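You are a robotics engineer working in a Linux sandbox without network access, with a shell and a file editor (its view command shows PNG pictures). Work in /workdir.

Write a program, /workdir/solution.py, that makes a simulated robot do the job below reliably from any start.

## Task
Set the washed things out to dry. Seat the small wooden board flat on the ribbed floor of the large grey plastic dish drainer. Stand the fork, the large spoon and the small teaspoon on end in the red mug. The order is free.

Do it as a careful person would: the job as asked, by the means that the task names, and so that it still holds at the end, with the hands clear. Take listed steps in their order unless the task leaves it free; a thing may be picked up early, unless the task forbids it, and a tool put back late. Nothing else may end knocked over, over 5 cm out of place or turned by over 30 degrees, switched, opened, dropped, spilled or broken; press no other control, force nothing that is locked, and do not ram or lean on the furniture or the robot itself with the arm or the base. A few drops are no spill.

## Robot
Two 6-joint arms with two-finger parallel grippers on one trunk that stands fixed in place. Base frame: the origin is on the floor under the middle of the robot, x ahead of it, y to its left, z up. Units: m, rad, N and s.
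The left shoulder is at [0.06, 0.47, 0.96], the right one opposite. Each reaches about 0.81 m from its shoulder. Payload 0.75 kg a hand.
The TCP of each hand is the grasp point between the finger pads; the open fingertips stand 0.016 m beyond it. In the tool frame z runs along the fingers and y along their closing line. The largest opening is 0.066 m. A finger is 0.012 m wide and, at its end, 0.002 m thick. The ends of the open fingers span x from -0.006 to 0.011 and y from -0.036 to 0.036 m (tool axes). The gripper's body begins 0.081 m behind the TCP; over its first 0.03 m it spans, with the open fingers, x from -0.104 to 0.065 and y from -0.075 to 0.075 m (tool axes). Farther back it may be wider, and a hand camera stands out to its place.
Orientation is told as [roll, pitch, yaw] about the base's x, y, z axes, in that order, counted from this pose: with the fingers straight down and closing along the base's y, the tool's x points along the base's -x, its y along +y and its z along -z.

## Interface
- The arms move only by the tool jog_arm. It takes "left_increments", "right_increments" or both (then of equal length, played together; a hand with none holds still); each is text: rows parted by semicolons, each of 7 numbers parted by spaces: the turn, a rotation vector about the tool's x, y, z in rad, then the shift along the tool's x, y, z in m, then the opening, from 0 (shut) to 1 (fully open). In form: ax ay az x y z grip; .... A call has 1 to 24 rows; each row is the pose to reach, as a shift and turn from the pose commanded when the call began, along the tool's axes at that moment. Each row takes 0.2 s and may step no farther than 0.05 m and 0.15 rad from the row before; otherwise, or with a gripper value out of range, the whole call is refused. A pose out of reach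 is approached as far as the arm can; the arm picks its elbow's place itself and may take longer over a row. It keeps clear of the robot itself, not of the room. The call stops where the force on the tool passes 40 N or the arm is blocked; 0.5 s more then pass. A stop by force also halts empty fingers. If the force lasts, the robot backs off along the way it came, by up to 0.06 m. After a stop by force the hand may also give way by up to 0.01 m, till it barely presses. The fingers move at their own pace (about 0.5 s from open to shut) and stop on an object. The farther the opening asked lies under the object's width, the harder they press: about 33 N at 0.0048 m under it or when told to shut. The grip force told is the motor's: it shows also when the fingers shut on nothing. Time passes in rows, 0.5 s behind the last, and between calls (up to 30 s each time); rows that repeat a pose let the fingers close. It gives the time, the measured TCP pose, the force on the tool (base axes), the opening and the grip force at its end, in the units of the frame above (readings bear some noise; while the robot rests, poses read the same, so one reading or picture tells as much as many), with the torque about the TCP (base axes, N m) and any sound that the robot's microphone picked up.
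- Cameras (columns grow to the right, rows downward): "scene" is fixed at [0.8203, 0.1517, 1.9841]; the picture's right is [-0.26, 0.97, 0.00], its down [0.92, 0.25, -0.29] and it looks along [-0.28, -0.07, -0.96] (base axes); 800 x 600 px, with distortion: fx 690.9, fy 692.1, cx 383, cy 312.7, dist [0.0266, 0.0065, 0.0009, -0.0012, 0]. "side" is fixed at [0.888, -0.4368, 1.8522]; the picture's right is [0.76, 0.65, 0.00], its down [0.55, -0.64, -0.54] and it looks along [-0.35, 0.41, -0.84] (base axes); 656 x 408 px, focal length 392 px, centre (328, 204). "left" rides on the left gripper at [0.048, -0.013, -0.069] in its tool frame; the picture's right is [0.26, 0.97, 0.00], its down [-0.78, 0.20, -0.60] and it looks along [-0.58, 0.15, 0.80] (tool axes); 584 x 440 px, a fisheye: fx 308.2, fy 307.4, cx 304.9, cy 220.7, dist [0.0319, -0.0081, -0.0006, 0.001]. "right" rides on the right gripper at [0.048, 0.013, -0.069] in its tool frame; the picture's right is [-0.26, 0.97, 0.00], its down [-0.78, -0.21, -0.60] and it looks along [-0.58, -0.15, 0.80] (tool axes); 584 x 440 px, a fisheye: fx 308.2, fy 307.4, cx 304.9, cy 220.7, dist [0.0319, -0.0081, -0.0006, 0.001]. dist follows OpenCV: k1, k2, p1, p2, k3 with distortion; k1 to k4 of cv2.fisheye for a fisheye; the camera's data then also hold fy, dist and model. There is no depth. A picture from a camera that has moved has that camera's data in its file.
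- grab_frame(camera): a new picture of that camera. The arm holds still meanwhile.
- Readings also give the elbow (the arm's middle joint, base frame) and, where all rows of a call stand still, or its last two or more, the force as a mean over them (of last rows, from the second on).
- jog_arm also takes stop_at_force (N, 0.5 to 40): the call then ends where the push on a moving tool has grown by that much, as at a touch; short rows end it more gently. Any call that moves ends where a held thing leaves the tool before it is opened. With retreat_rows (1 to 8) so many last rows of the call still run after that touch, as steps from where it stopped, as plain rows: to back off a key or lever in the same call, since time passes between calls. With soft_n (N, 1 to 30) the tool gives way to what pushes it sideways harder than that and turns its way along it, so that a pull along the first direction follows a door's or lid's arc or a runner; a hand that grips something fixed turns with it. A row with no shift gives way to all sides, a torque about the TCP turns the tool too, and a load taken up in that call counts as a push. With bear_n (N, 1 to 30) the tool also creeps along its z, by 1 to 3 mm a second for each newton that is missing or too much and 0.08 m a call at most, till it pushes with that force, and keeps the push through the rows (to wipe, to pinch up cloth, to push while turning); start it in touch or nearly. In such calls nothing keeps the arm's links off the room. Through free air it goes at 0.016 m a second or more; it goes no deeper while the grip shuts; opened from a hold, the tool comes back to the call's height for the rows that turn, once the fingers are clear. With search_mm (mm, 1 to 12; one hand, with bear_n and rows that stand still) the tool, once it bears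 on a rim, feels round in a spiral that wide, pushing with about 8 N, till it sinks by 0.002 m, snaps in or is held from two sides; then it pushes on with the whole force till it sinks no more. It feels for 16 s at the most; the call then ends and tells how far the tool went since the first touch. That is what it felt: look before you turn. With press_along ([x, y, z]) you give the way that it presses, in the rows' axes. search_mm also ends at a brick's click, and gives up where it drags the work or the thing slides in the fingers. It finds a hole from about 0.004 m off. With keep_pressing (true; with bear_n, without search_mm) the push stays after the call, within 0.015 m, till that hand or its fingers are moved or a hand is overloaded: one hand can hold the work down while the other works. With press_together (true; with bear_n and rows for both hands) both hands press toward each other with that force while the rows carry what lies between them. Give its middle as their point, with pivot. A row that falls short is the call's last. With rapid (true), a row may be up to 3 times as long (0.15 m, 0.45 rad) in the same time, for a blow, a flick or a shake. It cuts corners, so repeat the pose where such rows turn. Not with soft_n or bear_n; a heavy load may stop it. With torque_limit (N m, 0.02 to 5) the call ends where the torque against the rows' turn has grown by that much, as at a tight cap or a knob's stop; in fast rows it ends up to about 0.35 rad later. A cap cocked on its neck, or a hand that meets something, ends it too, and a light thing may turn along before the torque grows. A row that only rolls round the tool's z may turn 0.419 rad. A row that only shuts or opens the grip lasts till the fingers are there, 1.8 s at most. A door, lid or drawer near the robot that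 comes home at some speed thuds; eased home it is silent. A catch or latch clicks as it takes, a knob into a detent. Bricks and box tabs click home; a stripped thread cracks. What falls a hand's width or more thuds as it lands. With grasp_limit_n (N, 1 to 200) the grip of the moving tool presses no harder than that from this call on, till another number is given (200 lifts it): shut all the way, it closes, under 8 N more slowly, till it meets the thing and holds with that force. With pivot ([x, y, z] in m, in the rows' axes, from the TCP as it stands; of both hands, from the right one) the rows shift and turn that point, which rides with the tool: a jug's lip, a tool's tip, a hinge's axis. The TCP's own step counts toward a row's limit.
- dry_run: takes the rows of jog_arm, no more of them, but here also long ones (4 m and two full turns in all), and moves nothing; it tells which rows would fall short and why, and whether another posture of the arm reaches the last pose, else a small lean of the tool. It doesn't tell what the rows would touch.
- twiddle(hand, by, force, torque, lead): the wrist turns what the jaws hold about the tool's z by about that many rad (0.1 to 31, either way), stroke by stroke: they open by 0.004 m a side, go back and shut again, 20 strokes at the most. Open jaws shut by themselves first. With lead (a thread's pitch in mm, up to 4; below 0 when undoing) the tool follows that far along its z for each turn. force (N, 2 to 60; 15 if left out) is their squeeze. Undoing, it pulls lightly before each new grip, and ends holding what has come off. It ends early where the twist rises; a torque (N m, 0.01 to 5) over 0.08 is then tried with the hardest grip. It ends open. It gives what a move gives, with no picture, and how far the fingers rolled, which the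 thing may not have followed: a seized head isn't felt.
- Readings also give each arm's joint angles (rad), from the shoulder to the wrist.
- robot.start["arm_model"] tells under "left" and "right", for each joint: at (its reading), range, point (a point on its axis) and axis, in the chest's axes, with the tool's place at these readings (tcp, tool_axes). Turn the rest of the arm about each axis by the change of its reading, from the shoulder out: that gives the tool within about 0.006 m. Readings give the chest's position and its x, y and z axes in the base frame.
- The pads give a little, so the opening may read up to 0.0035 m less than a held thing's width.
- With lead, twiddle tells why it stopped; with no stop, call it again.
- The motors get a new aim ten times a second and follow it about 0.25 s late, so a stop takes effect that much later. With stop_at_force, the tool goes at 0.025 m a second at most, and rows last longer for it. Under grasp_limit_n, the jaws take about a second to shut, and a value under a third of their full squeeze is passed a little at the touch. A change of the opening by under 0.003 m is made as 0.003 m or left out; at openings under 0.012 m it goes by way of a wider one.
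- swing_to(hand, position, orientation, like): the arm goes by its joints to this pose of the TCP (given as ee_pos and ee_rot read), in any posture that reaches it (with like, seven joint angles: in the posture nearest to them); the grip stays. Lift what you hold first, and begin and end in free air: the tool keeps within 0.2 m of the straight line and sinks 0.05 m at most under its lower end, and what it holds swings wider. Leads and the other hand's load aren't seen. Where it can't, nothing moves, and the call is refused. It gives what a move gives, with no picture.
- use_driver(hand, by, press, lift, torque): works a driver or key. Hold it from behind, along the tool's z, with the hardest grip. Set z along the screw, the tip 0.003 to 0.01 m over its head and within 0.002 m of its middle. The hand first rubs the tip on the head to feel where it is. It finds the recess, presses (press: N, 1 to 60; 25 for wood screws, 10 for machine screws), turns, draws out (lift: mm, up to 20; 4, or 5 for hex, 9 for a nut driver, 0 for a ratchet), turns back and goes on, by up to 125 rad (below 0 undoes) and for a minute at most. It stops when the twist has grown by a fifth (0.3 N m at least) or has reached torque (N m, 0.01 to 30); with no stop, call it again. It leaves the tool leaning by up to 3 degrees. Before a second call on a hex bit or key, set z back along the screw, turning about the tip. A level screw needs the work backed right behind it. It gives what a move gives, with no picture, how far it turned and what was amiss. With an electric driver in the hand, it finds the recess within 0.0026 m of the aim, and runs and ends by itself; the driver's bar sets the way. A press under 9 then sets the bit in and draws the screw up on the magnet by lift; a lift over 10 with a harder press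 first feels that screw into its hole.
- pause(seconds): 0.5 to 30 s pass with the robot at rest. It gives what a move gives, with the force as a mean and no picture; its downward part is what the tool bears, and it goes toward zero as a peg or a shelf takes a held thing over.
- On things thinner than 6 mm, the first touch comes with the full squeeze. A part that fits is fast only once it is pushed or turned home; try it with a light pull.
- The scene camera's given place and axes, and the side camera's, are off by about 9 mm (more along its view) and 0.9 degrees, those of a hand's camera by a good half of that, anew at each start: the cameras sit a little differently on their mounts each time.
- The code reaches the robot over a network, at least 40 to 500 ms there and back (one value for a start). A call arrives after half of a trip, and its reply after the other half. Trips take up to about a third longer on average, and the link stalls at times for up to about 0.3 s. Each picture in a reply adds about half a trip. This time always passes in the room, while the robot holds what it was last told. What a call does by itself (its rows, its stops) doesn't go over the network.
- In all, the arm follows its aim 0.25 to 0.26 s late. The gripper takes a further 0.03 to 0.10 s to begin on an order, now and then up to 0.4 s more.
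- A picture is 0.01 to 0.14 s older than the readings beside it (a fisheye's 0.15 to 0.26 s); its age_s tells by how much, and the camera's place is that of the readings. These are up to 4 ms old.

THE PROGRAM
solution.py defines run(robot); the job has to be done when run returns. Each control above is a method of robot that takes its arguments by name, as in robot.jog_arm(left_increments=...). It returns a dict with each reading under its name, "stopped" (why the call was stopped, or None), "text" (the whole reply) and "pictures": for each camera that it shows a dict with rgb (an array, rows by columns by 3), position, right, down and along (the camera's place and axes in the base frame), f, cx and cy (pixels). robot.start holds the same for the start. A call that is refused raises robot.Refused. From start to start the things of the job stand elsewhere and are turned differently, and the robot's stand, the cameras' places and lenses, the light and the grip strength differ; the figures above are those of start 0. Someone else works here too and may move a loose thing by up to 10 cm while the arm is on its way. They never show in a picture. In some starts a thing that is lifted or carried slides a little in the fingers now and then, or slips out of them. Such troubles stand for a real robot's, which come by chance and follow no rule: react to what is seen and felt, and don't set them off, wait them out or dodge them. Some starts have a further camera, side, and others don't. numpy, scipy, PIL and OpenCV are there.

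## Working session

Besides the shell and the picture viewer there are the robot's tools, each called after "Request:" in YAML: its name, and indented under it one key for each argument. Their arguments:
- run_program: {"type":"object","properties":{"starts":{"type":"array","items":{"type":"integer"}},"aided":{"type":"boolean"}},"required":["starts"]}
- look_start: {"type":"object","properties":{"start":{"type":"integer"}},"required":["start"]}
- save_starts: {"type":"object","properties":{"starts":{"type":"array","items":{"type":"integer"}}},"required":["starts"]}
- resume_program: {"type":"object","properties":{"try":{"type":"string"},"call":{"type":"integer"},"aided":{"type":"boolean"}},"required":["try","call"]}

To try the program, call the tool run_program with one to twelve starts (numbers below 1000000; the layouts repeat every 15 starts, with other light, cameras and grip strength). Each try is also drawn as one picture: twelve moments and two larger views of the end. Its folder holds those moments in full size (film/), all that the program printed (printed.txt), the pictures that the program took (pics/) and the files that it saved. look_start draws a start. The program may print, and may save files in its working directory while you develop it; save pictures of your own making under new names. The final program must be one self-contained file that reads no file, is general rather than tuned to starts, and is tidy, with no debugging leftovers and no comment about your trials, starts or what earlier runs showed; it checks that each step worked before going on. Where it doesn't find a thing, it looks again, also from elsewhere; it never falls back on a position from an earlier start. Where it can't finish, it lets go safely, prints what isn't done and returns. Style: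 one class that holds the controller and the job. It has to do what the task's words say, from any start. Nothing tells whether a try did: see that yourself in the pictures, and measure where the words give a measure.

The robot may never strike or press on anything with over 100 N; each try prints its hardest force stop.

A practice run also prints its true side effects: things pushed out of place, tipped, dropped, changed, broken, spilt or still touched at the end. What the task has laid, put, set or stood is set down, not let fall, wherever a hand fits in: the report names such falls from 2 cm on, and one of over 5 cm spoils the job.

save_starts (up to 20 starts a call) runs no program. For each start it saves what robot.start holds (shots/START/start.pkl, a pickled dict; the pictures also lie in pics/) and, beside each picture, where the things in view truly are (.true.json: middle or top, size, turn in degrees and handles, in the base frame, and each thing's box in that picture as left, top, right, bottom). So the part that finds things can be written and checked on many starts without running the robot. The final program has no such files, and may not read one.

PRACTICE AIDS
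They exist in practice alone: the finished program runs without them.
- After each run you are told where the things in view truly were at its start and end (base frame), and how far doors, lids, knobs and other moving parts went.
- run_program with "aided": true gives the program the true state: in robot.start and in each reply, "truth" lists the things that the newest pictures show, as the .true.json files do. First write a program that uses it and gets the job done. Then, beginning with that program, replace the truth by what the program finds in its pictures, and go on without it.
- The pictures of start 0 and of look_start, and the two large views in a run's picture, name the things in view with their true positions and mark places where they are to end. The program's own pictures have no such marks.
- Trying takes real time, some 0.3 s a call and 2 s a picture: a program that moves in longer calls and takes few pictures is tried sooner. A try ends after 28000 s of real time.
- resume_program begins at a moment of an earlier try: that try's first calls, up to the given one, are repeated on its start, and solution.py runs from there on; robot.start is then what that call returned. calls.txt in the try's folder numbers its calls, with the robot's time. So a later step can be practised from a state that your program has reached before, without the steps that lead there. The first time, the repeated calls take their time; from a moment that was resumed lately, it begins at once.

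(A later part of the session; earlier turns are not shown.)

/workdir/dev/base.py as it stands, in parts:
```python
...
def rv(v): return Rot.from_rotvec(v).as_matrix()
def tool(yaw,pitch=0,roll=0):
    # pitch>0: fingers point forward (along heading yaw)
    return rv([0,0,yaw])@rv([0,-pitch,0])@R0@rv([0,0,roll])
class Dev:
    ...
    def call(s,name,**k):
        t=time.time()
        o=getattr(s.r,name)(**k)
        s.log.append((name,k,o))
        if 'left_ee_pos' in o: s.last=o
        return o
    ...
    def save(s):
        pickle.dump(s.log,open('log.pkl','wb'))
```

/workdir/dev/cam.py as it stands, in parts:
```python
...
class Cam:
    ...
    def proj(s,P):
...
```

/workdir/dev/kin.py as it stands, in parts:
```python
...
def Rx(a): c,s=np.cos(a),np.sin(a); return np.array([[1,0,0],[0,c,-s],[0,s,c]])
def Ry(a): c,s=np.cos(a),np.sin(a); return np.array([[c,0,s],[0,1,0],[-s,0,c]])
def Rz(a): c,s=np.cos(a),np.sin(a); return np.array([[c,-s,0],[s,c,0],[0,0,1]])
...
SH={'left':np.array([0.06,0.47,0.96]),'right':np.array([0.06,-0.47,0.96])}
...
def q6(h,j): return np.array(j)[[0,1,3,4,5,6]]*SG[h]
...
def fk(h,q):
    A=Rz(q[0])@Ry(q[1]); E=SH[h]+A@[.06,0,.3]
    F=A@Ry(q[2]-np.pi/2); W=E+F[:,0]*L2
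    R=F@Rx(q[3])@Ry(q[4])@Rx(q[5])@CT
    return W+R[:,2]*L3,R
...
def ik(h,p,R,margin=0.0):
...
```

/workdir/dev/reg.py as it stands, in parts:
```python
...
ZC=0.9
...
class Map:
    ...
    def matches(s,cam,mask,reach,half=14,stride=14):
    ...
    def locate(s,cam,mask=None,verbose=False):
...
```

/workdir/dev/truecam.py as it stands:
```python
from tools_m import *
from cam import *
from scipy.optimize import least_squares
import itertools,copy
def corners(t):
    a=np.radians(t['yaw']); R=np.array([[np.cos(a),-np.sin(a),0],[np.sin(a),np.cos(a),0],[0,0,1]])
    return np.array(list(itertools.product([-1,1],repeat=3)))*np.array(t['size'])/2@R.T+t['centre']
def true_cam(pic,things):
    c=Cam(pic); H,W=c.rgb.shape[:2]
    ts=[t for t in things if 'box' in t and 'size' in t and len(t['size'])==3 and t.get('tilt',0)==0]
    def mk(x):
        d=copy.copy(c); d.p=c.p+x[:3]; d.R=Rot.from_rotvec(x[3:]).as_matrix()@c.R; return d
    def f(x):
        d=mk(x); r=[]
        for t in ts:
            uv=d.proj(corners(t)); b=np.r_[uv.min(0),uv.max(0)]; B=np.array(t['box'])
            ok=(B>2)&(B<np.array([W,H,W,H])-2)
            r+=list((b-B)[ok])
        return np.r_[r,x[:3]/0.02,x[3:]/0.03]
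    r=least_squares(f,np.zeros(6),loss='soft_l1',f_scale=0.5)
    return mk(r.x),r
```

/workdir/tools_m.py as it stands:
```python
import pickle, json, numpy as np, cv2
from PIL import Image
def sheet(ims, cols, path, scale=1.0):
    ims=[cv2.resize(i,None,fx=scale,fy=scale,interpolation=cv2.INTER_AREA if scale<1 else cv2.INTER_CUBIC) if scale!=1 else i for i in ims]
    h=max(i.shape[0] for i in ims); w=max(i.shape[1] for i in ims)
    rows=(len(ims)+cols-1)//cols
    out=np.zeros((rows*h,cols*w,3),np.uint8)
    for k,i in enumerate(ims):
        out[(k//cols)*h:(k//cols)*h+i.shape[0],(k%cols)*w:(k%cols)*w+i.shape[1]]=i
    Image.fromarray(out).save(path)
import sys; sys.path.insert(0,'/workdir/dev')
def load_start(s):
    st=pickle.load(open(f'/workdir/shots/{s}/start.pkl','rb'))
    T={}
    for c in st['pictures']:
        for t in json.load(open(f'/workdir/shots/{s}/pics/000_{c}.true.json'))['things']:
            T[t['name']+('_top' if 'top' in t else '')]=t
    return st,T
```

```bash
cd /workdir
cat dev/base.py dev/kin.py > solution.py; cat >> solution.py <<'E'
def run(robot):
    d=Dev(robot); rng=np.random.default_rng(1); data=[]
    Q={h:q6(h,d.last[h+'_joint angles']) for h in ('left','right')}
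    def go(h,q1):
        q0=Q[h]; n=1
        while True:
            ps=[fk(h,q0+(q1-q0)*i/n) for i in range(n+1)]
            if all(np.linalg.norm(a[0]-b[0])<0.035 and Rot.from_matrix(a[1].T@b[1]).magnitude()<0.14 for a,b in zip(ps,ps[1:])): break
            n+=1
        if min(p[2] for p,R in ps)<1.06: return False
        before=q6(h,d.last[h+'_joint angles'])
        for a in range(0,n,24):
            p0,Ra=ps[a]
            rows=';'.join(' '.join('%.5f'%x for x in [*Rot.from_matrix(Ra.T@R).as_rotvec(),*(Ra.T@(p-p0)),1]) for p,R in ps[a+1:a+25])
            o=d.call('jog_arm',**{h+'_increments':rows})
            if o['stopped']: print(o['stopped'])
        Q[h]=q1; m=q6(h,o[h+'_joint angles']); data.append((h,'go',q0,q1,before,m,o['t']))
        return True
    for h in ('right','left'):
        sg=1 if h=='right' else -1; home=Q[h].copy()
        cnt=0
        while cnt<14:
            az=rng.uniform(0,0.5) if h=='right' else rng.uniform(-0.8,-0.55); r=rng.uniform(0.48,0.72)
            p=SH[h]+[r*np.cos(az),r*np.sin(az),0]; p[2]=rng.uniform(1.09,1.16)
            R=tool(az+rng.uniform(-.4,.4),rng.uniform(0,1.5),rng.uniform(-2.9,2.9))
            qs=[q for q in ik(h,p,R,0.1) if abs(q[3])<1.6 and q[2]>0.4]
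            if not qs: continue
            if not go(h,qs[0]): continue
            cnt+=1
            d.call('grab_frame',camera=h)
            if cnt%4==0:
                for s in (2,4,8):
                    b=q6(h,d.last[h+'_joint angles']); o=d.call('pause',seconds=s); data.append((h,'pause',Q[h],Q[h],b,q6(h,o[h+'_joint angles']),o['t']))
            if cnt%4==2:
                for k in range(5): go(h,Q[h]+rng.normal(size=6)*0.025)
        go(h,home)
    pickle.dump(data,open('data.pkl','wb'))
    d.save()
E
```

```text
(no output)
```

Request:
run_program:
  starts: [0,3,6]
  aided: true

```text
start 0: the program ran to its end; ended at 269 s after 121 calls; force stops 6, the hardest at 40 N; side effects: sandwich board on the floor; sandwich board was dropped, not set down; picture: runs/004_start0/film.png
truly, at the start (base frame, m): small board middle [0.521, 0.016, 0.904], turned 6.0 degrees; plastic dish drainer top [0.702, 0.315, 0.92], turned -96.0 degrees; teaspoon middle [0.51, -0.32, 0.904], turned -90.0 degrees; fork middle [0.519, -0.438, 0.904], turned 92.0 degrees; dessert spoon middle [0.555, -0.104, 0.904], turned -78.0 degrees; mug middle [0.539, -0.226, 0.946], turned -109.0 degrees; dishwasher power button middle [0.404, -0.225, 0.776], slid to -0.0 (shut 0.0, open 0.003); dishwasher start button middle [0.407, -0.18, 0.753], slid to -0.0 (shut 0.0, open 0.003); dishwasher half load button middle [0.409, -0.142, 0.753], slid to -0.0 (shut 0.0, open 0.003); dishwasher cancel button middle [0.412, -0.105, 0.753], slid to -0.0 (shut 0.0, open 0.003); plastic dish drainer middle [0.732, 0.312, 0.949], turned -96.0 degrees; draining mat middle [0.755, 0.46, 0.906], turned -92.0 degrees; drip towel middle [0.755, 0.46, 0.902], turned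 -92.0 degrees; wire dish rack middle [0.732, 0.668, 0.948], turned -96.0 degrees; dishwasher programme dial middle [0.414, 0.02, 0.772], turned to -0.0 degrees (shut 0.0, open 120.0)
truly, at the end (base frame, m): small board middle [0.253, 0.005, 0.044], turned 59.0 degrees; plastic dish drainer top [0.718, 0.345, 0.92], turned -102.0 degrees; teaspoon middle [0.51, -0.32, 0.904], turned -90.0 degrees; mug top [0.545, -0.21, 0.905], turned -109.0 degrees; fork middle [0.519, -0.438, 0.904], turned 92.0 degrees; dessert spoon middle [0.555, -0.104, 0.904], turned -78.0 degrees; plastic dish drainer middle [0.748, 0.339, 0.949], turned -102.0 degrees; draining mat middle [0.756, 0.461, 0.906], turned -92.0 degrees; drip towel middle [0.756, 0.461, 0.902], turned -92.0 degrees; mug middle [0.539, -0.226, 0.946], turned -109.0 degrees; wire dish rack middle [0.733, 0.669, 0.948], turned -96.0 degrees; dishwasher power button middle [0.404, -0.225, 0.776], slid to -0.0 (shut 0.0, open 0.003); cutlery basket middle [1.048, 0.478, 0.964], turned -90.0 degrees; dishwasher start button middle [0.407, -0.18, 0.753], slid to -0.0 (shut 0.0, open 0.003); dishwasher half load button middle [0.409, -0.142, 0.753], slid to -0.0 (shut 0.0, open 0.003); dishwasher cancel button middle [0.412, -0.105, 0.753], slid to -0.0 (shut 0.0, open 0.003)
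truly, parts that move: dishwasher power button slides from 0 (shut) to 3 (open) mm: -0 at the start, -0 to -0 on the way, -0 at the end; dishwasher start button slides from 0 (shut) to 3 (open) mm: -0 at the start, -0 to -0 on the way, -0 at the end; dishwasher half load button slides from 0 (shut) to 3 (open) mm: -0 at the start, -0 to -0 on the way, -0 at the end; dishwasher cancel button slides from 0 (shut) to 3 (open) mm: -0 at the start, -0 to -0 on the way, -0 at the end; dishwasher programme dial turns from 0 (shut) to 120 (open) degrees: -0 at the start, -0 to -0 on the way, -0 at the end; wall socket switch turns from 0 (shut) to 24 (open) degrees: 24 at the start, 24 to 24 on the way, 24 at the end
stopped in row 4 (left hand): the force on the tool passed its limit at 40 N (the readings are from after the stop); the commanded pose is now the measured one
stopped in row 6 (left hand): the force on the tool passed its limit at 40 N (the readings are from after the stop); the commanded pose is now the measured one
stopped in row 3 (left hand): the force on the tool passed its limit at 40 N (the readings are from after the stop); the commanded pose is now the measured one
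stopped in row 3 (left hand): the force on the tool passed its limit at 40 N (the readings are from after the stop); the commanded pose is now the measured one
stopped in row 8 (left hand): the force on the tool passed its limit at 40 N (the readings are from after the stop); the commanded pose is now the measured one
stopped in row 2 (left hand): the force on the tool passed its limit at 40 N (the readings are from after the stop); the commanded pose is now the measured one

start 3: the program ran to its end; ended at 259 s after 121 calls; force stops 0; side effects: none; picture: runs/004_start3/film.png
truly, at the start (base frame, m): small board middle [0.557, 0.042, 0.904], turned 71.0 degrees; plastic dish drainer top [0.702, 0.315, 0.92], turned -96.0 degrees; teaspoon middle [0.618, -0.287, 0.904], turned -94.0 degrees; mug top [0.489, -0.183, 0.905], turned 5.0 degrees; fork middle [0.565, -0.463, 0.904], turned -137.0 degrees; dessert spoon middle [0.538, -0.091, 0.904], turned -82.0 degrees; mug middle [0.506, -0.182, 0.946], turned 5.0 degrees; dishwasher power button middle [0.404, -0.225, 0.776], slid to -0.0 (shut 0.0, open 0.003); dishwasher start button middle [0.407, -0.18, 0.753], slid to -0.0 (shut 0.0, open 0.003); dishwasher half load button middle [0.409, -0.142, 0.753], slid to -0.0 (shut 0.0, open 0.003); dishwasher cancel button middle [0.412, -0.105, 0.753], slid to -0.0 (shut 0.0, open 0.003); dishwasher programme dial middle [0.414, 0.02, 0.772], turned to -0.0 degrees (shut 0.0, open 120.0)
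truly, at the end (base frame, m): small board middle [0.557, 0.042, 0.904], turned 71.0 degrees; plastic dish drainer top [0.702, 0.315, 0.92], turned -96.0 degrees; teaspoon middle [0.618, -0.287, 0.904], turned -94.0 degrees; mug top [0.489, -0.183, 0.905], turned 5.0 degrees; fork middle [0.565, -0.463, 0.904], turned -137.0 degrees; dessert spoon middle [0.538, -0.091, 0.904], turned -82.0 degrees; mug middle [0.506, -0.182, 0.946], turned 5.0 degrees; dishwasher power button middle [0.404, -0.225, 0.776], slid to -0.0 (shut 0.0, open 0.003); dishwasher start button middle [0.407, -0.18, 0.753], slid to -0.0 (shut 0.0, open 0.003); dishwasher half load button middle [0.409, -0.142, 0.753], slid to -0.0 (shut 0.0, open 0.003); dishwasher cancel button middle [0.412, -0.105, 0.753], slid to -0.0 (shut 0.0, open 0.003); dishwasher programme dial middle [0.414, 0.02, 0.772], turned to -0.0 degrees (shut 0.0, open 120.0)
truly, parts that move: dishwasher power button slides from 0 (shut) to 3 (open) mm: -0 at the start, -0 to -0 on the way, -0 at the end; dishwasher start button slides from 0 (shut) to 3 (open) mm: -0 at the start, -0 to -0 on the way, -0 at the end; dishwasher half load button slides from 0 (shut) to 3 (open) mm: -0 at the start, -0 to -0 on the way, -0 at the end; dishwasher cancel button slides from 0 (shut) to 3 (open) mm: -0 at the start, -0 to -0 on the way, -0 at the end; dishwasher programme dial turns from 0 (shut) to 120 (open) degrees: -0 at the start, -0 to -0 on the way, -0 at the end; wall socket switch turns from 0 (shut) to 24 (open) degrees: 24 at the start, 24 to 24 on the way, 24 at the end

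start 6: the program ran to its end; ended at 278 s after 121 calls; force stops 0; side effects: none; picture: runs/004_start6/film.png
truly, at the start (base frame, m): small board middle [0.52, 0.008, 0.904], turned 91.0 degrees; plastic dish drainer top [0.702, 0.315, 0.92], turned -96.0 degrees; teaspoon middle [0.602, -0.321, 0.904], turned -96.0 degrees; mug top [0.624, -0.215, 0.905], turned 164.0 degrees; fork middle [0.535, -0.445, 0.904], turned 49.0 degrees; dessert spoon middle [0.52, -0.1, 0.904], turned -90.0 degrees; mug middle [0.607, -0.21, 0.946], turned 164.0 degrees; dishwasher power button middle [0.404, -0.225, 0.776], slid to -0.0 (shut 0.0, open 0.003); dishwasher start button middle [0.407, -0.18, 0.753], slid to -0.0 (shut 0.0, open 0.003); dishwasher half load button middle [0.409, -0.142, 0.753], slid to -0.0 (shut 0.0, open 0.003); dishwasher cancel button middle [0.412, -0.105, 0.753], slid to -0.0 (shut 0.0, open 0.003); plastic dish drainer middle [0.732, 0.312, 0.949], turned -96.0 degrees; draining mat middle [0.755, 0.46, 0.906], turned -92.0 degrees; drip towel middle [0.755, 0.46, 0.902], turned -92.0 degrees; wire dish rack middle [0.732, 0.668, 0.948], turned -96.0 degrees; dishwasher programme dial middle [0.414, 0.02, 0.772], turned to -0.0 degrees (shut 0.0, open 120.0)
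truly, at the end (base frame, m): small board middle [0.52, 0.008, 0.904], turned 91.0 degrees; plastic dish drainer top [0.702, 0.315, 0.92], turned -96.0 degrees; teaspoon middle [0.602, -0.321, 0.904], turned -96.0 degrees; mug top [0.624, -0.215, 0.905], turned 164.0 degrees; fork middle [0.535, -0.445, 0.904], turned 49.0 degrees; dessert spoon middle [0.52, -0.1, 0.904], turned -90.0 degrees; mug middle [0.607, -0.21, 0.946], turned 164.0 degrees; dishwasher power button middle [0.404, -0.225, 0.776], slid to -0.0 (shut 0.0, open 0.003); dishwasher start button middle [0.407, -0.18, 0.753], slid to -0.0 (shut 0.0, open 0.003); dishwasher half load button middle [0.409, -0.142, 0.753], slid to -0.0 (shut 0.0, open 0.003); plastic dish drainer middle [0.732, 0.312, 0.949], turned -96.0 degrees; dishwasher cancel button middle [0.412, -0.105, 0.753], slid to -0.0 (shut 0.0, open 0.003); draining mat middle [0.755, 0.46, 0.906], turned -92.0 degrees; drip towel middle [0.755, 0.46, 0.902], turned -92.0 degrees; wire dish rack middle [0.732, 0.668, 0.948], turned -96.0 degrees; dishwasher programme dial middle [0.414, 0.02, 0.772], turned to -0.0 degrees (shut 0.0, open 120.0)
truly, parts that move: dishwasher power button slides from 0 (shut) to 3 (open) mm: -0 at the start, -0 to -0 on the way, -0 at the end; dishwasher start button slides from 0 (shut) to 3 (open) mm: -0 at the start, -0 to -0 on the way, -0 at the end; dishwasher half load button slides from 0 (shut) to 3 (open) mm: -0 at the start, -0 to -0 on the way, -0 at the end; dishwasher cancel button slides from 0 (shut) to 3 (open) mm: -0 at the start, -0 to -0 on the way, -0 at the end; dishwasher programme dial turns from 0 (shut) to 120 (open) degrees: -0 at the start, -0 to -0 on the way, -0 at the end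; wall socket switch turns from 0 (shut) to 24 (open) degrees: 24 at the start, 24 to 24 on the way, 24 at the end
```

```bash
cd /workdir; python3 - <<'E'
from tools_m import *
np.set_printoptions(precision=3,suppress=True,linewidth=200)
from kin import *
D={s:pickle.load(open(f'runs/004_start{s}/data.pkl','rb')) for s in (0,3,6)}
for s in (0,3):
  print(s)
  for h,k,q0,q1,b,m,t in [d for d in D[s] if d[0]=='left'][:(14 if s==0 else 44)]:
    print(k,t,'q',np.round(q1,2),'dq',np.round(q1-q0,2),'e',m-q1)
L=pickle.load(open('runs/004_start0/log.pkl','rb'))
for i,(n,k,o) in enumerate(L):
    if o['stopped']: print(i,o['t'],o['left_ee_pos'],o['left_contact_force']); break
E
```

```text
0
go 148.7 q [-0.64  0.37  1.08 -0.08  0.83  2.81] dq [-0.64  0.41 -0.28 -0.08 -1.    2.81] e [-0.001  0.007 -0.012  0.019  0.019 -0.013]
go 153.0 q [-0.66  0.73  0.56 -0.1   1.02  0.83] dq [-0.02  0.36 -0.52 -0.02  0.18 -1.98] e [-0.     0.013 -0.021  0.02   0.02   0.004]
go 154.7 q [-0.66  0.74  0.58 -0.11  1.05  0.81] dq [ 0.    0.01  0.02 -0.01  0.04 -0.02] e [-0.001  0.008 -0.019  0.011  0.002  0.012]
go 155.7 q [-0.68  0.73  0.58 -0.15  1.05  0.77] dq [-0.02 -0.01 -0.   -0.04 -0.   -0.04] e [ 0.003  0.019 -0.027  0.021  0.026  0.005]
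go 156.8 q [-0.65  0.73  0.56 -0.17  1.04  0.77] dq [ 0.03 -0.   -0.02 -0.02 -0.01 -0.01] e [-0.003  0.021 -0.032  0.016  0.026  0.006]
go 157.8 q [-0.67  0.7   0.56 -0.18  1.07  0.8 ] dq [-0.03 -0.02 -0.   -0.01  0.02  0.03] e [ 0.003  0.046 -0.014  0.015  0.006  0.001]
go 159.5 q [-0.67  0.72  0.53 -0.16  1.07  0.81] dq [ 0.    0.01 -0.03  0.02 -0.    0.01] e [ 0.001  0.032 -0.009  0.015  0.007 -0.002]
go 161.0 q [-0.73  0.34  1.09 -0.02  0.9  -1.64] dq [-0.06 -0.38  0.57  0.14 -0.17 -2.44] e [ 0.055  0.389 -0.502 -0.106  0.15   2.14 ]
go 163.3 q [-0.61  0.47  0.63  0.01  1.58 -1.9 ] dq [ 0.13  0.13 -0.46  0.03  0.68 -0.27] e [-0.197  0.32  -0.372  0.291 -0.482  1.792]
pause 166.7 q [-0.61  0.47  0.63  0.01  1.58 -1.9 ] dq [0. 0. 0. 0. 0. 0.] e [-0.198  0.324 -0.377  0.294 -0.48   1.79 ]
pause 171.6 q [-0.61  0.47  0.63  0.01  1.58 -1.9 ] dq [0. 0. 0. 0. 0. 0.] e [-0.198  0.325 -0.381  0.296 -0.48   1.79 ]
pause 180.4 q [-0.61  0.47  0.63  0.01  1.58 -1.9 ] dq [0. 0. 0. 0. 0. 0.] e [-0.2    0.327 -0.383  0.296 -0.48   1.79 ]
go 182.5 q [-0.89  0.73  0.45  0.43  1.05 -2.45] dq [-0.29  0.26 -0.18  0.42 -0.53 -0.55] e [ 0.22  -0.116  0.729 -1.175 -0.475  3.026]
go 184.8 q [-0.65  0.19  1.39 -0.21  0.56 -1.46] dq [ 0.24 -0.54  0.93 -0.65 -0.49  0.98] e [-0.024  0.708 -1.113 -0.057  0.722  1.882]
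3
go 136.2 q [-0.64  0.37  1.08 -0.08  0.83  2.81] dq [-0.65  0.71 -0.51 -0.08 -1.07  2.81] e [ 0.004  0.002  0.009  0.009  0.002 -0.006]
go 140.1 q [-0.66  0.73  0.56 -0.1   1.02  0.83] dq [-0.02  0.36 -0.52 -0.02  0.18 -1.98] e [-0.001  0.006 -0.002  0.016  0.007  0.006]
go 141.2 q [-0.66  0.74  0.58 -0.11  1.05  0.81] dq [ 0.    0.01  0.02 -0.01  0.04 -0.02] e [-0.001  0.019 -0.03   0.016  0.014 -0.001]
go 142.1 q [-0.68  0.73  0.58 -0.15  1.05  0.77] dq [-0.02 -0.01 -0.   -0.04 -0.   -0.04] e [ 0.005  0.028 -0.037  0.016  0.026  0.004]
go 143.0 q [-0.65  0.73  0.56 -0.17  1.04  0.77] dq [ 0.03 -0.   -0.02 -0.02 -0.01 -0.01] e [-0.004  0.03  -0.032  0.02   0.022  0.001]
go 143.9 q [-0.67  0.7   0.56 -0.18  1.07  0.8 ] dq [-0.03 -0.02 -0.   -0.01  0.02  0.03] e [ 0.001  0.047 -0.002  0.013 -0.001 -0.001]
go 144.9 q [-0.67  0.72  0.53 -0.16  1.07  0.81] dq [ 0.    0.01 -0.03  0.02 -0.    0.01] e [ 0.001  0.034 -0.013  0.01   0.013 -0.007]
go 149.1 q [-0.73  0.34  1.09 -0.02  0.9  -1.64] dq [-0.06 -0.38  0.57  0.14 -0.17 -2.44] e [ 0.001  0.04  -0.005  0.011  0.002  0.001]
go 150.8 q [-0.61  0.47  0.63  0.01  1.58 -1.9 ] dq [ 0.13  0.13 -0.46  0.03  0.68 -0.27] e [-0.008 -0.005  0.017  0.01  -0.011  0.003]
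pause 153.7 q [-0.61  0.47  0.63  0.01  1.58 -1.9 ] dq [0. 0. 0. 0. 0. 0.] e [-0.006 -0.001  0.01   0.01  -0.004  0.003]
pause 158.4 q [-0.61  0.47  0.63  0.01  1.58 -1.9 ] dq [0. 0. 0. 0. 0. 0.] e [-0.006 -0.001  0.008  0.01  -0.004  0.003]
pause 167.0 q [-0.61  0.47  0.63  0.01  1.58 -1.9 ] dq [0. 0. 0. 0. 0. 0.] e [-0.005  0.002  0.007  0.01  -0.002  0.003]
go 168.9 q [-0.89  0.73  0.45  0.43  1.05 -2.45] dq [-0.29  0.26 -0.18  0.42 -0.53 -0.55] e [ 0.004 -0.016  0.043 -0.    -0.009  0.006]
go 171.0 q [-0.65  0.19  1.39 -0.21  0.56 -1.46] dq [ 0.24 -0.54  0.93 -0.65 -0.49  0.98] e [-0.003  0.045 -0.018  0.015  0.013 -0.005]
go 172.1 q [-0.68  0.21  1.4  -0.16  0.52 -1.48] dq [-0.03  0.01  0.02  0.05 -0.04 -0.01] e [ 0.002  0.031 -0.006  0.002  0.001  0.003]
go 173.2 q [-0.65  0.17  1.37 -0.15  0.55 -1.49] dq [ 0.03 -0.03 -0.03  0.01  0.03 -0.02] e [-0.006  0.034  0.015  0.012 -0.007 -0.004]
go 174.0 q [-0.63  0.17  1.41 -0.15  0.57 -1.52] dq [ 0.01  0.    0.04 -0.    0.02 -0.02] e [-0.01   0.031 -0.004  0.019 -0.006 -0.01 ]
go 174.9 q [-0.64  0.17  1.44 -0.13  0.55 -1.5 ] dq [-0.   -0.    0.03  0.01 -0.02  0.02] e [-0.005  0.034 -0.015  0.016  0.01  -0.017]
go 175.9 q [-0.62  0.17  1.43 -0.14  0.51 -1.5 ] dq [ 0.02 -0.   -0.01 -0.   -0.04  0.  ] e [-0.005  0.036 -0.003  0.016  0.007 -0.01 ]
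go 178.4 q [-0.69  0.58  0.78 -0.16  0.99 -0.36] dq [-0.07  0.41 -0.66 -0.02  0.48  1.14] e [ 0.001  0.002  0.005  0.012 -0.001 -0.008]
go 180.6 q [-0.64  0.31  1.08 -0.17  1.   -1.15] dq [ 0.05 -0.27  0.3  -0.01  0.01 -0.79] e [-0.006  0.04  -0.006  0.012  0.001  0.004]
pause 183.5 q [-0.64  0.31  1.08 -0.17  1.   -1.15] dq [0. 0. 0. 0. 0. 0.] e [-0.004  0.039 -0.006  0.012  0.006  0.002]
pause 188.2 q [-0.64  0.31  1.08 -0.17  1.   -1.15] dq [0. 0. 0. 0. 0. 0.] e [-0.004  0.037 -0.006  0.012  0.006  0.002]
pause 196.8 q [-0.64  0.31  1.08 -0.17  1.   -1.15] dq [0. 0. 0. 0. 0. 0.] e [-0.004  0.033 -0.006  0.012  0.008  0.   ]
go 199.5 q [-0.66  0.52  0.81 -0.14  1.2   0.07] dq [-0.02  0.21 -0.27  0.03  0.2   1.23] e [-0.002  0.002  0.004  0.014  0.001 -0.01 ]
go 202.4 q [-0.71  0.56  0.52  0.01  1.87  1.19] dq [-0.05  0.04 -0.29  0.15  0.67  1.12] e [-0.001  0.024 -0.038  0.008  0.019 -0.004]
go 203.6 q [-0.73  0.54  0.5   0.04  1.9   1.22] dq [-0.03 -0.01 -0.02  0.03  0.03  0.02] e [-0.002  0.038 -0.018  0.007  0.004 -0.003]
go 204.5 q [-0.73  0.53  0.5   0.06  1.96  1.24] dq [ 0.01 -0.01  0.    0.02  0.05  0.02] e [-0.007  0.046 -0.014  0.008  0.002 -0.009]
go 205.4 q [-0.73  0.53  0.49  0.04  1.95  1.24] dq [-0.01  0.   -0.01 -0.02 -0.    0.  ] e [-0.004  0.044 -0.01   0.018  0.009  0.   ]
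go 206.2 q [-0.69  0.54  0.53  0.09  1.95  1.28] dq [0.05 0.   0.03 0.04 0.   0.04] e [-0.006  0.039 -0.018  0.004  0.004 -0.006]
go 207.2 q [-0.67  0.52  0.53  0.09  1.95  1.28] dq [ 0.02 -0.01  0.01  0.   -0.01 -0.  ] e [-0.006  0.039 -0.002  0.008  0.001 -0.   ]
go 215.0 q [-0.61  0.05  1.81 -1.12  0.26 -1.58] dq [ 0.06 -0.47  1.28 -1.2  -1.69 -2.86] e [-0.003  0.032 -0.005  0.01   0.001  0.01 ]
go 216.5 q [-0.52  0.19  1.59 -0.95  0.43 -1.34] dq [ 0.09  0.14 -0.22  0.17  0.17  0.24] e [-0.005 -0.007  0.013  0.005 -0.005 -0.008]
pause 219.4 q [-0.52  0.19  1.59 -0.95  0.43 -1.34] dq [0. 0. 0. 0. 0. 0.] e [-0.003 -0.003  0.007  0.01  -0.    -0.008]
pause 224.0 q [-0.52  0.19  1.59 -0.95  0.43 -1.34] dq [0. 0. 0. 0. 0. 0.] e [-0.003 -0.001  0.006  0.01  -0.    -0.008]
pause 232.7 q [-0.52  0.19  1.59 -0.95  0.43 -1.34] dq [0. 0. 0. 0. 0. 0.] e [-0.002  0.     0.002  0.01   0.002 -0.008]
go 240.9 q [-0.76  0.61  0.7   0.17  1.04  2.03] dq [-0.25  0.41 -0.89  1.11  0.62  3.37] e [ 0.001  0.006  0.     0.003  0.005 -0.005]
go 249.2 q [-0.61  0.12  1.71 -1.26  0.03 -0.83] dq [ 0.16 -0.49  1.01 -1.43 -1.01 -2.86] e [-0.006  0.034 -0.005 -0.004 -0.005  0.017]
go 250.3 q [-0.58  0.12  1.73 -1.29  0.06 -0.82] dq [ 0.02  0.01  0.02 -0.03  0.02  0.01] e [-0.003  0.027 -0.005  0.012 -0.004 -0.005]
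go 251.4 q [-0.62  0.16  1.78 -1.31  0.06 -0.78] dq [-0.04  0.04  0.06 -0.02  0.    0.03] e [ 0.002 -0.002 -0.006  0.052 -0.002 -0.049]
go 252.4 q [-0.66  0.11  1.75 -1.32  0.05 -0.76] dq [-0.04 -0.05 -0.03 -0.01 -0.01  0.02] e [ 0.001  0.039  0.007  0.063 -0.001 -0.057]
go 253.6 q [-0.66  0.08  1.76 -1.27  0.08 -0.74] dq [ 0.01 -0.03  0.01  0.05  0.03  0.02] e [-0.005  0.039 -0.007  0.013 -0.007 -0.005]
go 254.5 q [-0.65  0.1   1.74 -1.26  0.07 -0.71] dq [ 0.    0.02 -0.02  0.02 -0.    0.03] e [-0.005  0.012  0.011 -0.009 -0.007  0.01 ]
go 258.8 q [ 0.   -0.34  1.58 -0.    1.9   0.  ] dq [ 0.66 -0.44 -0.16  1.25  1.83  0.72] e [ 0.002  0.011  0.008 -0.005 -0.002  0.   ]
70 161.0 [0.5706, 0.0296, 1.0776] [-26.9, 21.8, -13.3]
```

```bash
cd /workdir
python3 - <<'E'
from tools_m import *
np.set_printoptions(precision=3,suppress=True,linewidth=200)
from kin import *
from truecam import *
from reg import *
D={s:pickle.load(open(f'runs/004_start{s}/data.pkl','rb')) for s in (0,3,6)}
for s in D:
  for hh in ('right','left'):
    if (s,hh)==(0,'left'): continue
    out=[]
    for j in range(6):
        up=[(m-q1)[j] for h,k,q0,q1,b,m,t in D[s] if h==hh and k=='go' and (q1-q0)[j]>0.1 and q1[2]>0.7 and abs(q1[4])>.2]
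        dn=[(m-q1)[j] for h,k,q0,q1,b,m,t in D[s] if h==hh and k=='go' and (q1-q0)[j]<-0.1 and q1[2]>0.7 and abs(q1[4])>.2]
        out.append('%5.0f(%2.0f) %5.0f(%2.0f)'%tuple(1000*np.array([np.mean(up or [0]),np.std(up or [0]),np.mean(dn or [0]),np.std(dn or [0])])))
    print(s,hh[0],' | '.join(out))
obs={}
for s in (0,3,6):
  st,T=load_start(s); m=Map(Cam(st['pictures']['scene']))
  L=pickle.load(open(f'runs/004_start{s}/log.pkl','rb')); last=L[0][2]
  for i,(n,k,o) in enumerate(L):
    if o['stopped']: break
    if 'left_ee_pos' in o: last=o
    if n=='grab_frame':
        h=k['camera']; c=Cam(o['pictures'][h]); d,cnt=m.locate(c)
        if d is None or cnt<40: print('fail',s,h,cnt,c.R[:,2]); continue
        obs.setdefault((s,h),[]).append((q6(h,last[h+'_joint angles']),c.p,c.R,d.p,d.R,cnt))
pickle.dump(obs,open('/tmp/obs.pkl','wb'))
E
cat > dev/fit1.py <<'E'
from tools_m import *
np.set_printoptions(precision=1,suppress=True,linewidth=200)
from kin import *
from base import rv
from scipy.optimize import least_squares
obs=pickle.load(open('/tmp/obs.pkl','rb'))
for (s,h),O in obs.items():
    if len(O)<5: continue
    def model(x,o):
        q,cp,cR,dp,dR,n=o
        p,R=fk(h,q); mp=R.T@(cp-p)+x[6:9]; mR=rv(x[9:12])@R.T@cR
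        p2,R2=fk(h,q+x[:6]); p2=p2+x[18:21]*0
        P=p2+R2@mp; RR=R2@mR
        G=rv(x[15:18]); c=np.array([.55,-.2,.9])
        return G@(P-c)+c+x[12:15],G@RR,p2-p,R2@R.T
    def f(x):
        r=[]
        for o in O:
            P,RR,_,_=model(x,o); r+=list((P-o[3])/0.001)+list(Rot.from_matrix(RR@o[4].T).as_rotvec()/0.004)
        return np.r_[r,x[:6]/0.04,x[6:9]/0.005,x[9:12]/0.008,x[12:15]/0.02,x[15:18]/0.016,x[18:]/1]
    r=least_squares(f,np.zeros(21),loss='soft_l1'); x=r.x; res=r.fun[:6*len(O)].reshape(-1,6)
    print(s,h,len(O),'dq',np.degrees(x[:6]),'mount',x[6:9]*1000,np.degrees(x[9:12]),'map',x[12:15]*1000,np.degrees(x[15:18]))
    print('   rms',np.sqrt((res**2).mean(0))*[1,1,1,.23,.23,.23],'tcp err',[model(x,o)[2]*1000 for o in O[:3]])
E
PYTHONPATH=. python3 dev/fit1.py
```

```text
0 r    -6( 3)    -4( 3) |    -4( 6)    28( 2) |    -3( 9)     5( 8) |     6( 8)    13(11) |    -6( 6)    12( 4) |   -12( 5)     4(11)
3 r    -5( 2)    -2( 3) |    -9( 5)    31( 4) |    -5( 4)     7( 7) |     3( 9)    17( 7) |    -1( 6)    10( 4) |   -11( 7)     2( 5)
3 l    -1( 3)     2( 1) |     1( 4)    33(12) |    -9( 6)     7( 4) |     3( 6)    12( 2) |    -1( 3)     5( 5) |    -6( 3)     5( 4)
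6 r    -5( 2)    -3( 2) |    -8( 4)    32( 5) |   -10( 2)     7( 5) |     2(10)    14(10) |    -2( 3)     9( 4) |    -8( 5)     4(10)
6 l    -6( 4)    -2( 0) |    -2( 4)    33( 9) |   -10( 3)     6( 6) |     9( 9)    28( 4) |    -4( 7)     5( 6) |   -10( 4)    -4( 4)
fail 0 right 34 [0.388 0.919 0.071]
fail 3 right 10 [0.39  0.918 0.068]
fail 6 right 34 [0.391 0.918 0.07 ]Traceback (most recent call last):
  File "/workdir/dev/fit1.py", line 1, in <module>
    from tools_m import *
  File "/workdir/tools_m.py", line 1, in <module>
    import pickle, json, numpy as np, cv2
ModuleNotFoundError: No module named 'cv2'
```

```bash
cd /workdir; echo $PYTHONPATH; cp tools_m.py dev/; python3 dev/fit1.py
```

```text
0 right 13 dq [-0.3  1.5 -0.4  0.7 -0.4  2.3] mount [ 8.1  2.  -4.3] [0.1 0.3 0.1] map [ -5.6 -23.4  18.3] [ 0.3 -0.7  0.2]
   rms [1.6 1.9 1.1 0.1 0.1 0.1] tcp err [array([  5.1,   2. , -12.1]), array([ 6.4, -0.9, -8.6]), array([  5.4,   0.7, -14. ])]
3 right 13 dq [-0.9  0.6 -0.2  4.   1.4 -0.3] mount [-6.8  0.   6.8] [ 0.2  0.3 -0. ] map [5.8 1.3 7. ] [ 0.4 -0.4 -0.1]
   rms [0.8 1.  0.5 0.3 0.2 0.2] tcp err [array([  1.1,  -7.2, -12.4]), array([-0.3,  1.5, -2.4]), array([  1.4,  -4.7, -11.9])]
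3 left 14 dq [ 0.9  0.1 -0.1 -1.8  1.   2.4] mount [ 5.6  0.8 -6.3] [0.1 0.2 0.1] map [-1.2 11.1  4.9] [-0.3  0.1 -0. ]
   rms [0.7 0.7 1.2 0.2 0.1 0.2] tcp err [array([ 1.1,  4.6, -2. ]), array([ 1.2,  5. , -2. ]), array([ 1.1,  4.5, -2.2])]
6 right 13 dq [-0.2  0.   0.2 -0.2 -0.3  0.9] mount [ 5.1 -5.1  0.7] [0.3 0.5 0.1] map [18.  14.7  2.4] [ 0.2 -0.8 -0.1]
   rms [0.7 1.1 1.4 0.1 0.2 0.1] tcp err [array([ 1. , -1.2, -1.3]), array([ 1. , -2.5, -1.4]), array([ 1.5, -2. , -1.2])]
6 left 14 dq [ 0.8 -0.1 -0.3 -1.3  2.   1.3] mount [-0.4  1.1 -1.1] [-0.   0.7  0. ] map [18.7 10.2 -2.1] [ 0.1 -0.2 -0.4]
   rms [0.3 0.5 0.4 0.1 0.  0.1] tcp err [array([-0.6,  6.2, -1.5]), array([-0.5,  6.8, -1.3]), array([-0.3,  6.5, -1.4])]
```

```bash
cd /workdir; cat > dev/getobs.py <<'E'
from tools_m import *
from kin import *
from cam import *
from reg import *
obs={}
for s,run in ((0,'003'),(0,'004'),(3,'004'),(6,'004')):
  st,T=load_start(s); sc=Cam(st['pictures']['scene']); m=Map(sc)
  L=pickle.load(open(f'runs/{run}_start{s}/log.pkl','rb')); last=L[0][2]
  for i,(n,k,o) in enumerate(L):
    if o['stopped'] and run=='004': break
    if 'left_ee_pos' in o: last=o
    if n=='grab_frame' and k['camera']!='side':
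        h=k['camera']; c=Cam(o['pictures'][h]); d,cnt=m.locate(c)
        if d is None or cnt<60: continue
        M=m.matches(d,None,3); M=M[(np.linalg.norm(M[:,:2]-M[:,2:4],axis=1)<0.002)&(M[:,4]>0.5)]
        M=M[np.random.default_rng(0).permutation(len(M))[:60]]
        A=np.c_[M[:,:2],np.full(len(M),ZC)]; B=np.c_[M[:,2:4],np.full(len(M),ZC)]
        q=q6(h,last[h+'_joint angles']); p,R=fk(h,q)
        c.rgb=None
        obs.setdefault(s,dict(sc=(sc.p,sc.R),o=[]))['o'].append(dict(h=h,q=q,p=np.array(last[h+'_ee_pos']),cp=c.p,cR=c.R,a=(A-d.p)@d.R,b=(B-sc.p)@sc.R,run=run,i=i))
pickle.dump(obs,open('/tmp/obs2.pkl','wb'))
E
python3 dev/getobs.py
cat > dev/fit2.py <<'E'
from tools_m import *
np.set_printoptions(precision=1,suppress=True,linewidth=200)
from kin import *
from base import rv
from scipy.optimize import least_squares
obs=pickle.load(open('/tmp/obs2.pkl','rb'))
def grav(q):
    p,R=fk('right',q); A=Rz(q[0])@Ry(q[1]); S=SH['right']; E=S+A@[.06,0,.3]; F=A@Ry(q[2]-np.pi/2); W=E+F[:,0]*.3
    g=np.array([0,0,-1.]); G=W+R[:,2]*0.09-R[:,0]*0.015
    ms=[((S+E)/2,0.8,1),((E+W)/2,0.8,2),(G,0.9,5)]
    ax=[(S,np.array([0,0,1.])),(S,A[:,1]),(E,A[:,1]),(W,F[:,0]),(W,(F@Rx(q[3]))[:,1]),(W,R[:,2])]
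    return np.array([sum(m*np.cross(c-o,g)@a for c,m,l in ms if l>=j) for j,(o,a) in enumerate(ax)])*9.8
for mode in ('joint','rotonly','joint+flex','mixed','mixed+flex'):
 print(mode)
 for s,D in obs.items():
    O=D['o']
    for o in O: o['g']=grav(o['q']); o['fk']=fk(o['h'],o['q'])
    def pose(x,o):
        y=x[6:27] if o['h']=='right' else x[27:48]
        p,R=o['fk']; mp=R.T@(o['cp']-o['p'])+y[6:9]; mR=rv(y[9:12])@R.T@o['cR']
        dq=y[:6]+(y[12:18]*o['g'] if 'flex' in mode else 0)
        p2,R2=fk(o['h'],o['q']+dq); e=p2-p
        if mode=='rotonly': e=y[18:21]
        if 'mixed' in mode: e=e*x[48]+y[18:21]
        return o['p']+e+R2@mp,R2@mR,e
    def f(x):
        r=[]; sp=D['sc'][0]+x[:3]; sR=rv(x[3:6])@D['sc'][1]
        for o in O:
            P,R,_=pose(x,o); u=o['a']@R.T; v=o['b']@sR.T
            r.append((((P+u*((.9-P[2])/u[:,2])[:,None])-(sp+v*((.9-sp[2])/v[:,2])[:,None]))[:,:2]*1000).ravel()/4)
        pr=np.r_[[.04]*6,[.005]*3,[.008]*3,[.01]*6,[.005]*3]
        return np.r_[np.concatenate(r),x/np.r_[[.009]*3,[.012]*3,pr,pr,1]]
    r=least_squares(f,np.zeros(49)+np.r_[np.zeros(48),.5]); x=r.x
    print(s,'rms %.2f'%(np.sqrt(np.mean(r.fun[:-49]**2))*4),'k %.2f'%x[48],'scene',x[:3]*1000,np.degrees(x[3:6]))
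    for h,y in (('right',x[6:27]),('left',x[27:48])):
        e=np.array([pose(x,o)[2] for o in O if o['h']==h])*1000
        print('    ',h[0],'dq',np.degrees(y[:6]),'mnt',y[6:9]*1000,'flex',np.degrees(y[12:18]),'e',e.mean(0),e.std(0))
E
python3 dev/fit2.py
```

```text
joint
0 rms 0.55 k 0.00 scene [ -0.9  -2.1 -10.4] [1.  0.1 0.1]
     r dq [-0.1  0.1 -0.1  0.8 -0.4  2.3] mnt [ 6.2  1.6 -5.1] flex [ 0. -0.  0.  0. -0. -0.] e [1.3 1.5 0.2] [0.4 1.1 0.7]
     l dq [ 1.  -0.1  0.2 -1.6  1.4  3. ] mnt [ 8.5 -1.  -6.7] flex [0. 0. 0. 0. 0. 0.] e [ 1.4  7.1 -2.7] [1.4 0.4 0.5]
3 rms 1.65 k 0.00 scene [-16.   13.2  -2.6] [-1.1 -0.6 -0.3]
     r dq [-1.5  0.2 -0.3  4.   1.3 -0.3] mnt [-7.6  1.2  4.3] flex [-0.  0. -0.  0.  0. -0.] e [ 0.5 -6.9 -1.7] [3.  5.4 3.4]
     l dq [ 0.7  0.2 -0.4 -1.9  1.1  2.5] mnt [ 5.4  1.7 -7.9] flex [0. 0. 0. 0. 0. 0.] e [ 0.7  2.7 -1.2] [1.4 0.7 1.5]
6 rms 0.63 k 0.00 scene [-4.9 -2.4 -1.5] [-0.4  0.9  0.4]
     r dq [ 0.4  0.1 -0.2 -0.2 -0.4  1.1] mnt [ 5.7 -3.8 -0.5] flex [ 0.  0. -0.  0. -0.  0.] e [0.4 3.5 1.4] [0.9 0.7 0.4]
     l dq [ 0.8  0.1 -0.4 -1.2  2.   1.3] mnt [ 0.1  1.2 -1.8] flex [0. 0. 0. 0. 0. 0.] e [ 0.1  5.6 -2.1] [1.4 2.2 1.7]
rotonly
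0 rms 0.78 k 0.00 scene [  0.7  -4.8 -10.4] [1.  0.2 0. ]
     r dq [-0.3  0.1  0.1  1.  -0.7  2.2] mnt [ 6.1  2.1 -4.4] flex [ 0. -0. -0.  0. -0.  0.] e [-0.8 -2.8  0.6] [0. 0. 0.]
     l dq [ 1.1 -0.  -0.  -1.9  1.6  3.4] mnt [ 8.9 -1.4 -6.6] flex [ 0. -0.  0.  0.  0. -0.] e [ 0.6  4.3 -1.8] [0. 0. 0.]
3 rms 2.10 k 0.00 scene [-12.3  11.2   1.4] [-1.  -0.6  0.3]
     r dq [-2.2 -0.2 -0.2  5.3  1.8 -2. ] mnt [-4.4  0.1  4.8] flex [ 0.  0.  0.  0.  0. -0.] e [ 3.7 -7.5 -0.7] [0. 0. 0.]
     l dq [ 1.8 -0.4 -0.4 -2.3  1.6  3. ] mnt [ 6.   0.6 -7.2] flex [ 0.  0. -0.  0. -0. -0.] e [ 0.   4.  -1.3] [0. 0. 0.]
6 rms 0.90 k 0.00 scene [-2.2 -4.5  0.6] [-0.4  0.9 -0.1]
     r dq [ 0.  -0.  -0.  -0.2 -0.6  1.2] mnt [ 5.5 -3.4  0. ] flex [ 0.  0. -0. -0.  0. -0.] e [-1.7 -2.   1.9] [0. 0. 0.]
     l dq [ 0.7 -0.6 -0.6 -1.6  3.   1.7] mnt [ 1.6  0.3 -1.3] flex [-0.  0.  0. -0.  0. -0.] e [ 2.3  3.4 -1.9] [0. 0. 0.]
joint+flex
0 rms 0.52 k 0.00 scene [ -1.2  -1.2 -12.8] [0.9 0.1 0.1]
     r dq [-0.1 -0.3  0.3  0.8 -0.4  2.3] mnt [ 6.5  1.7 -5.1] flex [ 0.   0.  -0.   0.1 -0.1  0. ] e [0.2 1.1 0.3] [0.3 1.1 0.6]
     l dq [ 0.9 -0.1  0.6 -1.7  1.3  3. ] mnt [ 8.4 -1.  -6.4] flex [ 0.  -0.  -0.1  0.   0.2  0.3] e [ 0.8  6.4 -2.7] [1.4 0.4 0.5]
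3 rms 1.56 k 0.00 scene [-10.5  10.4  -3.4] [-1.1 -0.3 -0.3]
     r dq [-1.6  0.3 -0.6  4.   1.5 -0.4] mnt [-7.   1.3  3.3] flex [-0.   0.   0.  -0.1 -0.4 -1.5] e [ 1.2 -7.8 -2.5] [3.2 5.5 3.4]
     l dq [ 0.7  0.3 -1.5 -2.   1.4  2.5] mnt [ 5.4  1.5 -6.9] flex [-0.  -0.   0.3  0.4 -0.4 -1.1] e [ 0.3  2.2 -0.8] [1.5 0.7 1.5]
6 rms 0.55 k 0.00 scene [-5.9 -2.2 -1.3] [-0.4  0.9  0.4]
     r dq [ 0.4  0.1 -0.4 -0.2 -0.4  1.1] mnt [ 5.9 -3.8 -0.5] flex [ 0.   0.   0.  -0.2 -0.1 -0.2] e [0.6 3.7 1.4] [0.9 0.7 0.4]
     l dq [ 0.9 -0.1 -0.5 -1.3  2.1  1.3] mnt [-0.   0.9 -1. ] flex [-0.   0.   0.1  0.5 -0.1 -0.2] e [-0.5  6.5 -1.3] [1.4 2.2 1.6]
mixed
0 rms 0.52 k 0.89 scene [ -1.4   1.3 -11.1] [0.9 0.1 0.3]
     r dq [ 0.1  0.2 -0.1  0.8 -0.4  2.3] mnt [ 6.3  1.8 -4.8] flex [ 0.  0. -0. -0.  0.  0.] e [1.8 1.5 0.7] [0.6 0.9 0.6]
     l dq [ 1.1 -0.1  0.1 -1.7  1.4  3. ] mnt [ 8.4 -0.8 -7.1] flex [-0.  0.  0. -0.  0. -0.] e [ 1.3  7.8 -3.2] [1.4 0.5 0.4]
3 rms 1.62 k 0.83 scene [-10.3  10.9  -1.3] [-1.1 -0.4 -0.2]
     r dq [-1.6  0.2 -0.4  4.2  1.4 -0.6] mnt [-7.1  0.8  4.1] flex [-0. -0. -0.  0. -0.  0.] e [ 1.6 -9.4 -1.6] [2.6 4.7 3. ]
     l dq [ 0.7 -0.  -0.4 -2.   1.2  2.5] mnt [ 5.6  1.4 -8. ] flex [ 0. -0. -0. -0.  0.  0.] e [ 1.6  2.3 -2.4] [1.3 0.6 1.2]
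6 rms 0.61 k 0.93 scene [-4.2 -1.5 -2.8] [-0.5  0.9  0.2]
     r dq [ 0.3  0.2 -0.2 -0.2 -0.4  1.1] mnt [ 5.7 -3.8 -0.5] flex [ 0.  0. -0. -0. -0. -0.] e [-0.3  1.9  1.7] [0.7 0.6 0.4]
     l dq [ 0.7 -0.1 -0.4 -1.3  2.1  1.3] mnt [ 0.3  1.  -2. ] flex [-0. -0. -0. -0.  0. -0.] e [ 0.8  5.  -3. ] [1.3 2.1 1.5]
mixed+flex
0 rms 0.50 k 0.85 scene [ -1.6  -0.3 -12.4] [0.9 0.1 0.2]
     r dq [ 0.1 -0.3  0.4  0.8 -0.4  2.3] mnt [ 6.5  1.8 -5.1] flex [ 0.   0.  -0.1  0.1 -0.1 -0. ] e [1.1 0.5 0.3] [0.4 0.9 0.6]
     l dq [ 1.   0.4 -0.1 -1.7  1.3  3. ] mnt [ 8.2 -0.8 -6.4] flex [-0.  -0.  -0.   0.1  0.2  0.1] e [ 0.8  6.8 -2.9] [1.3 0.5 0.4]
3 rms 1.54 k 0.88 scene [-8.7  8.1 -3.5] [-1.  -0.2 -0.2]
     r dq [-1.6 -0.1 -0.3  4.1  1.5 -0.5] mnt [-6.8  0.9  3. ] flex [ 0.   0.   0.  -0.2 -0.4 -1.4] e [ 2.  -9.2 -3.1] [2.8 5.  3.1]
     l dq [ 0.7  0.3 -1.8 -2.1  1.5  2.5] mnt [ 5.5  1.4 -6.9] flex [-0.  -0.   0.3  0.3 -0.5 -1.1] e [ 0.7  2.3 -1.5] [1.4 0.7 1.3]
6 rms 0.54 k 1.00 scene [-5.3 -2.5 -1.9] [-0.4  0.8  0.3]
     r dq [ 0.3  0.  -0.4 -0.2 -0.4  1.1] mnt [ 5.8 -3.8 -0.6] flex [-0.   0.   0.  -0.2 -0.1 -0.2] e [0.2 2.5 1.2] [0.7 0.6 0.4]
     l dq [ 0.7 -0.2 -0.5 -1.3  2.1  1.3] mnt [ 0.1  0.9 -1.1] flex [ 0.   0.   0.1  0.5 -0.1 -0.2] e [ 0.3  5.8 -1.8] [1.4 2.2 1.6]
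```

```bash
cd /workdir
python3 - <<'E'
from tools_m import *
from cam import *
st,T=load_start(0)
cams={(r,i):c for r,i,c in pickle.load(open('/tmp/cams.pkl','rb'))}
ims=[]
for key,n in ((('002',6),'fork'),(('002',4),'teaspoon'),(('002',14),'dessert spoon'),(('002',16),'dessert spoon')):
    c=cams[key]; t=T[n]; a=np.radians(t['yaw']+90); u=np.array([np.cos(a),np.sin(a),0]); v=np.array([-u[1],u[0],0])
    res=0.000125*1.25
    S,W=np.meshgrid(np.arange(-0.115,0.115,res),np.arange(-0.03,0.03,res))
    P=np.array(t['centre'])+S[...,None]*u+W[...,None]*v; P[...,2]=0.904
    uv=c.proj(P).astype(np.float32); o=cv2.remap(c.rgb,uv[...,0],uv[...,1],cv2.INTER_CUBIC)
    for s in range(-110,111,10):
        x=int((s/1000+0.115)/res); cv2.line(o,(x,0),(x,20),(255,255,0),1); cv2.putText(o,str(s),(x-10,35),0,0.45,(255,255,0),1)
    for w in range(-20,21,10):
        y=int((w/1000+0.03)/res); cv2.line(o,(0,y),(20,y),(255,255,0),1)
    ims.append(o)
sheet(ims,1,'/tmp/a.png')
E
```

```text
(no output)
```

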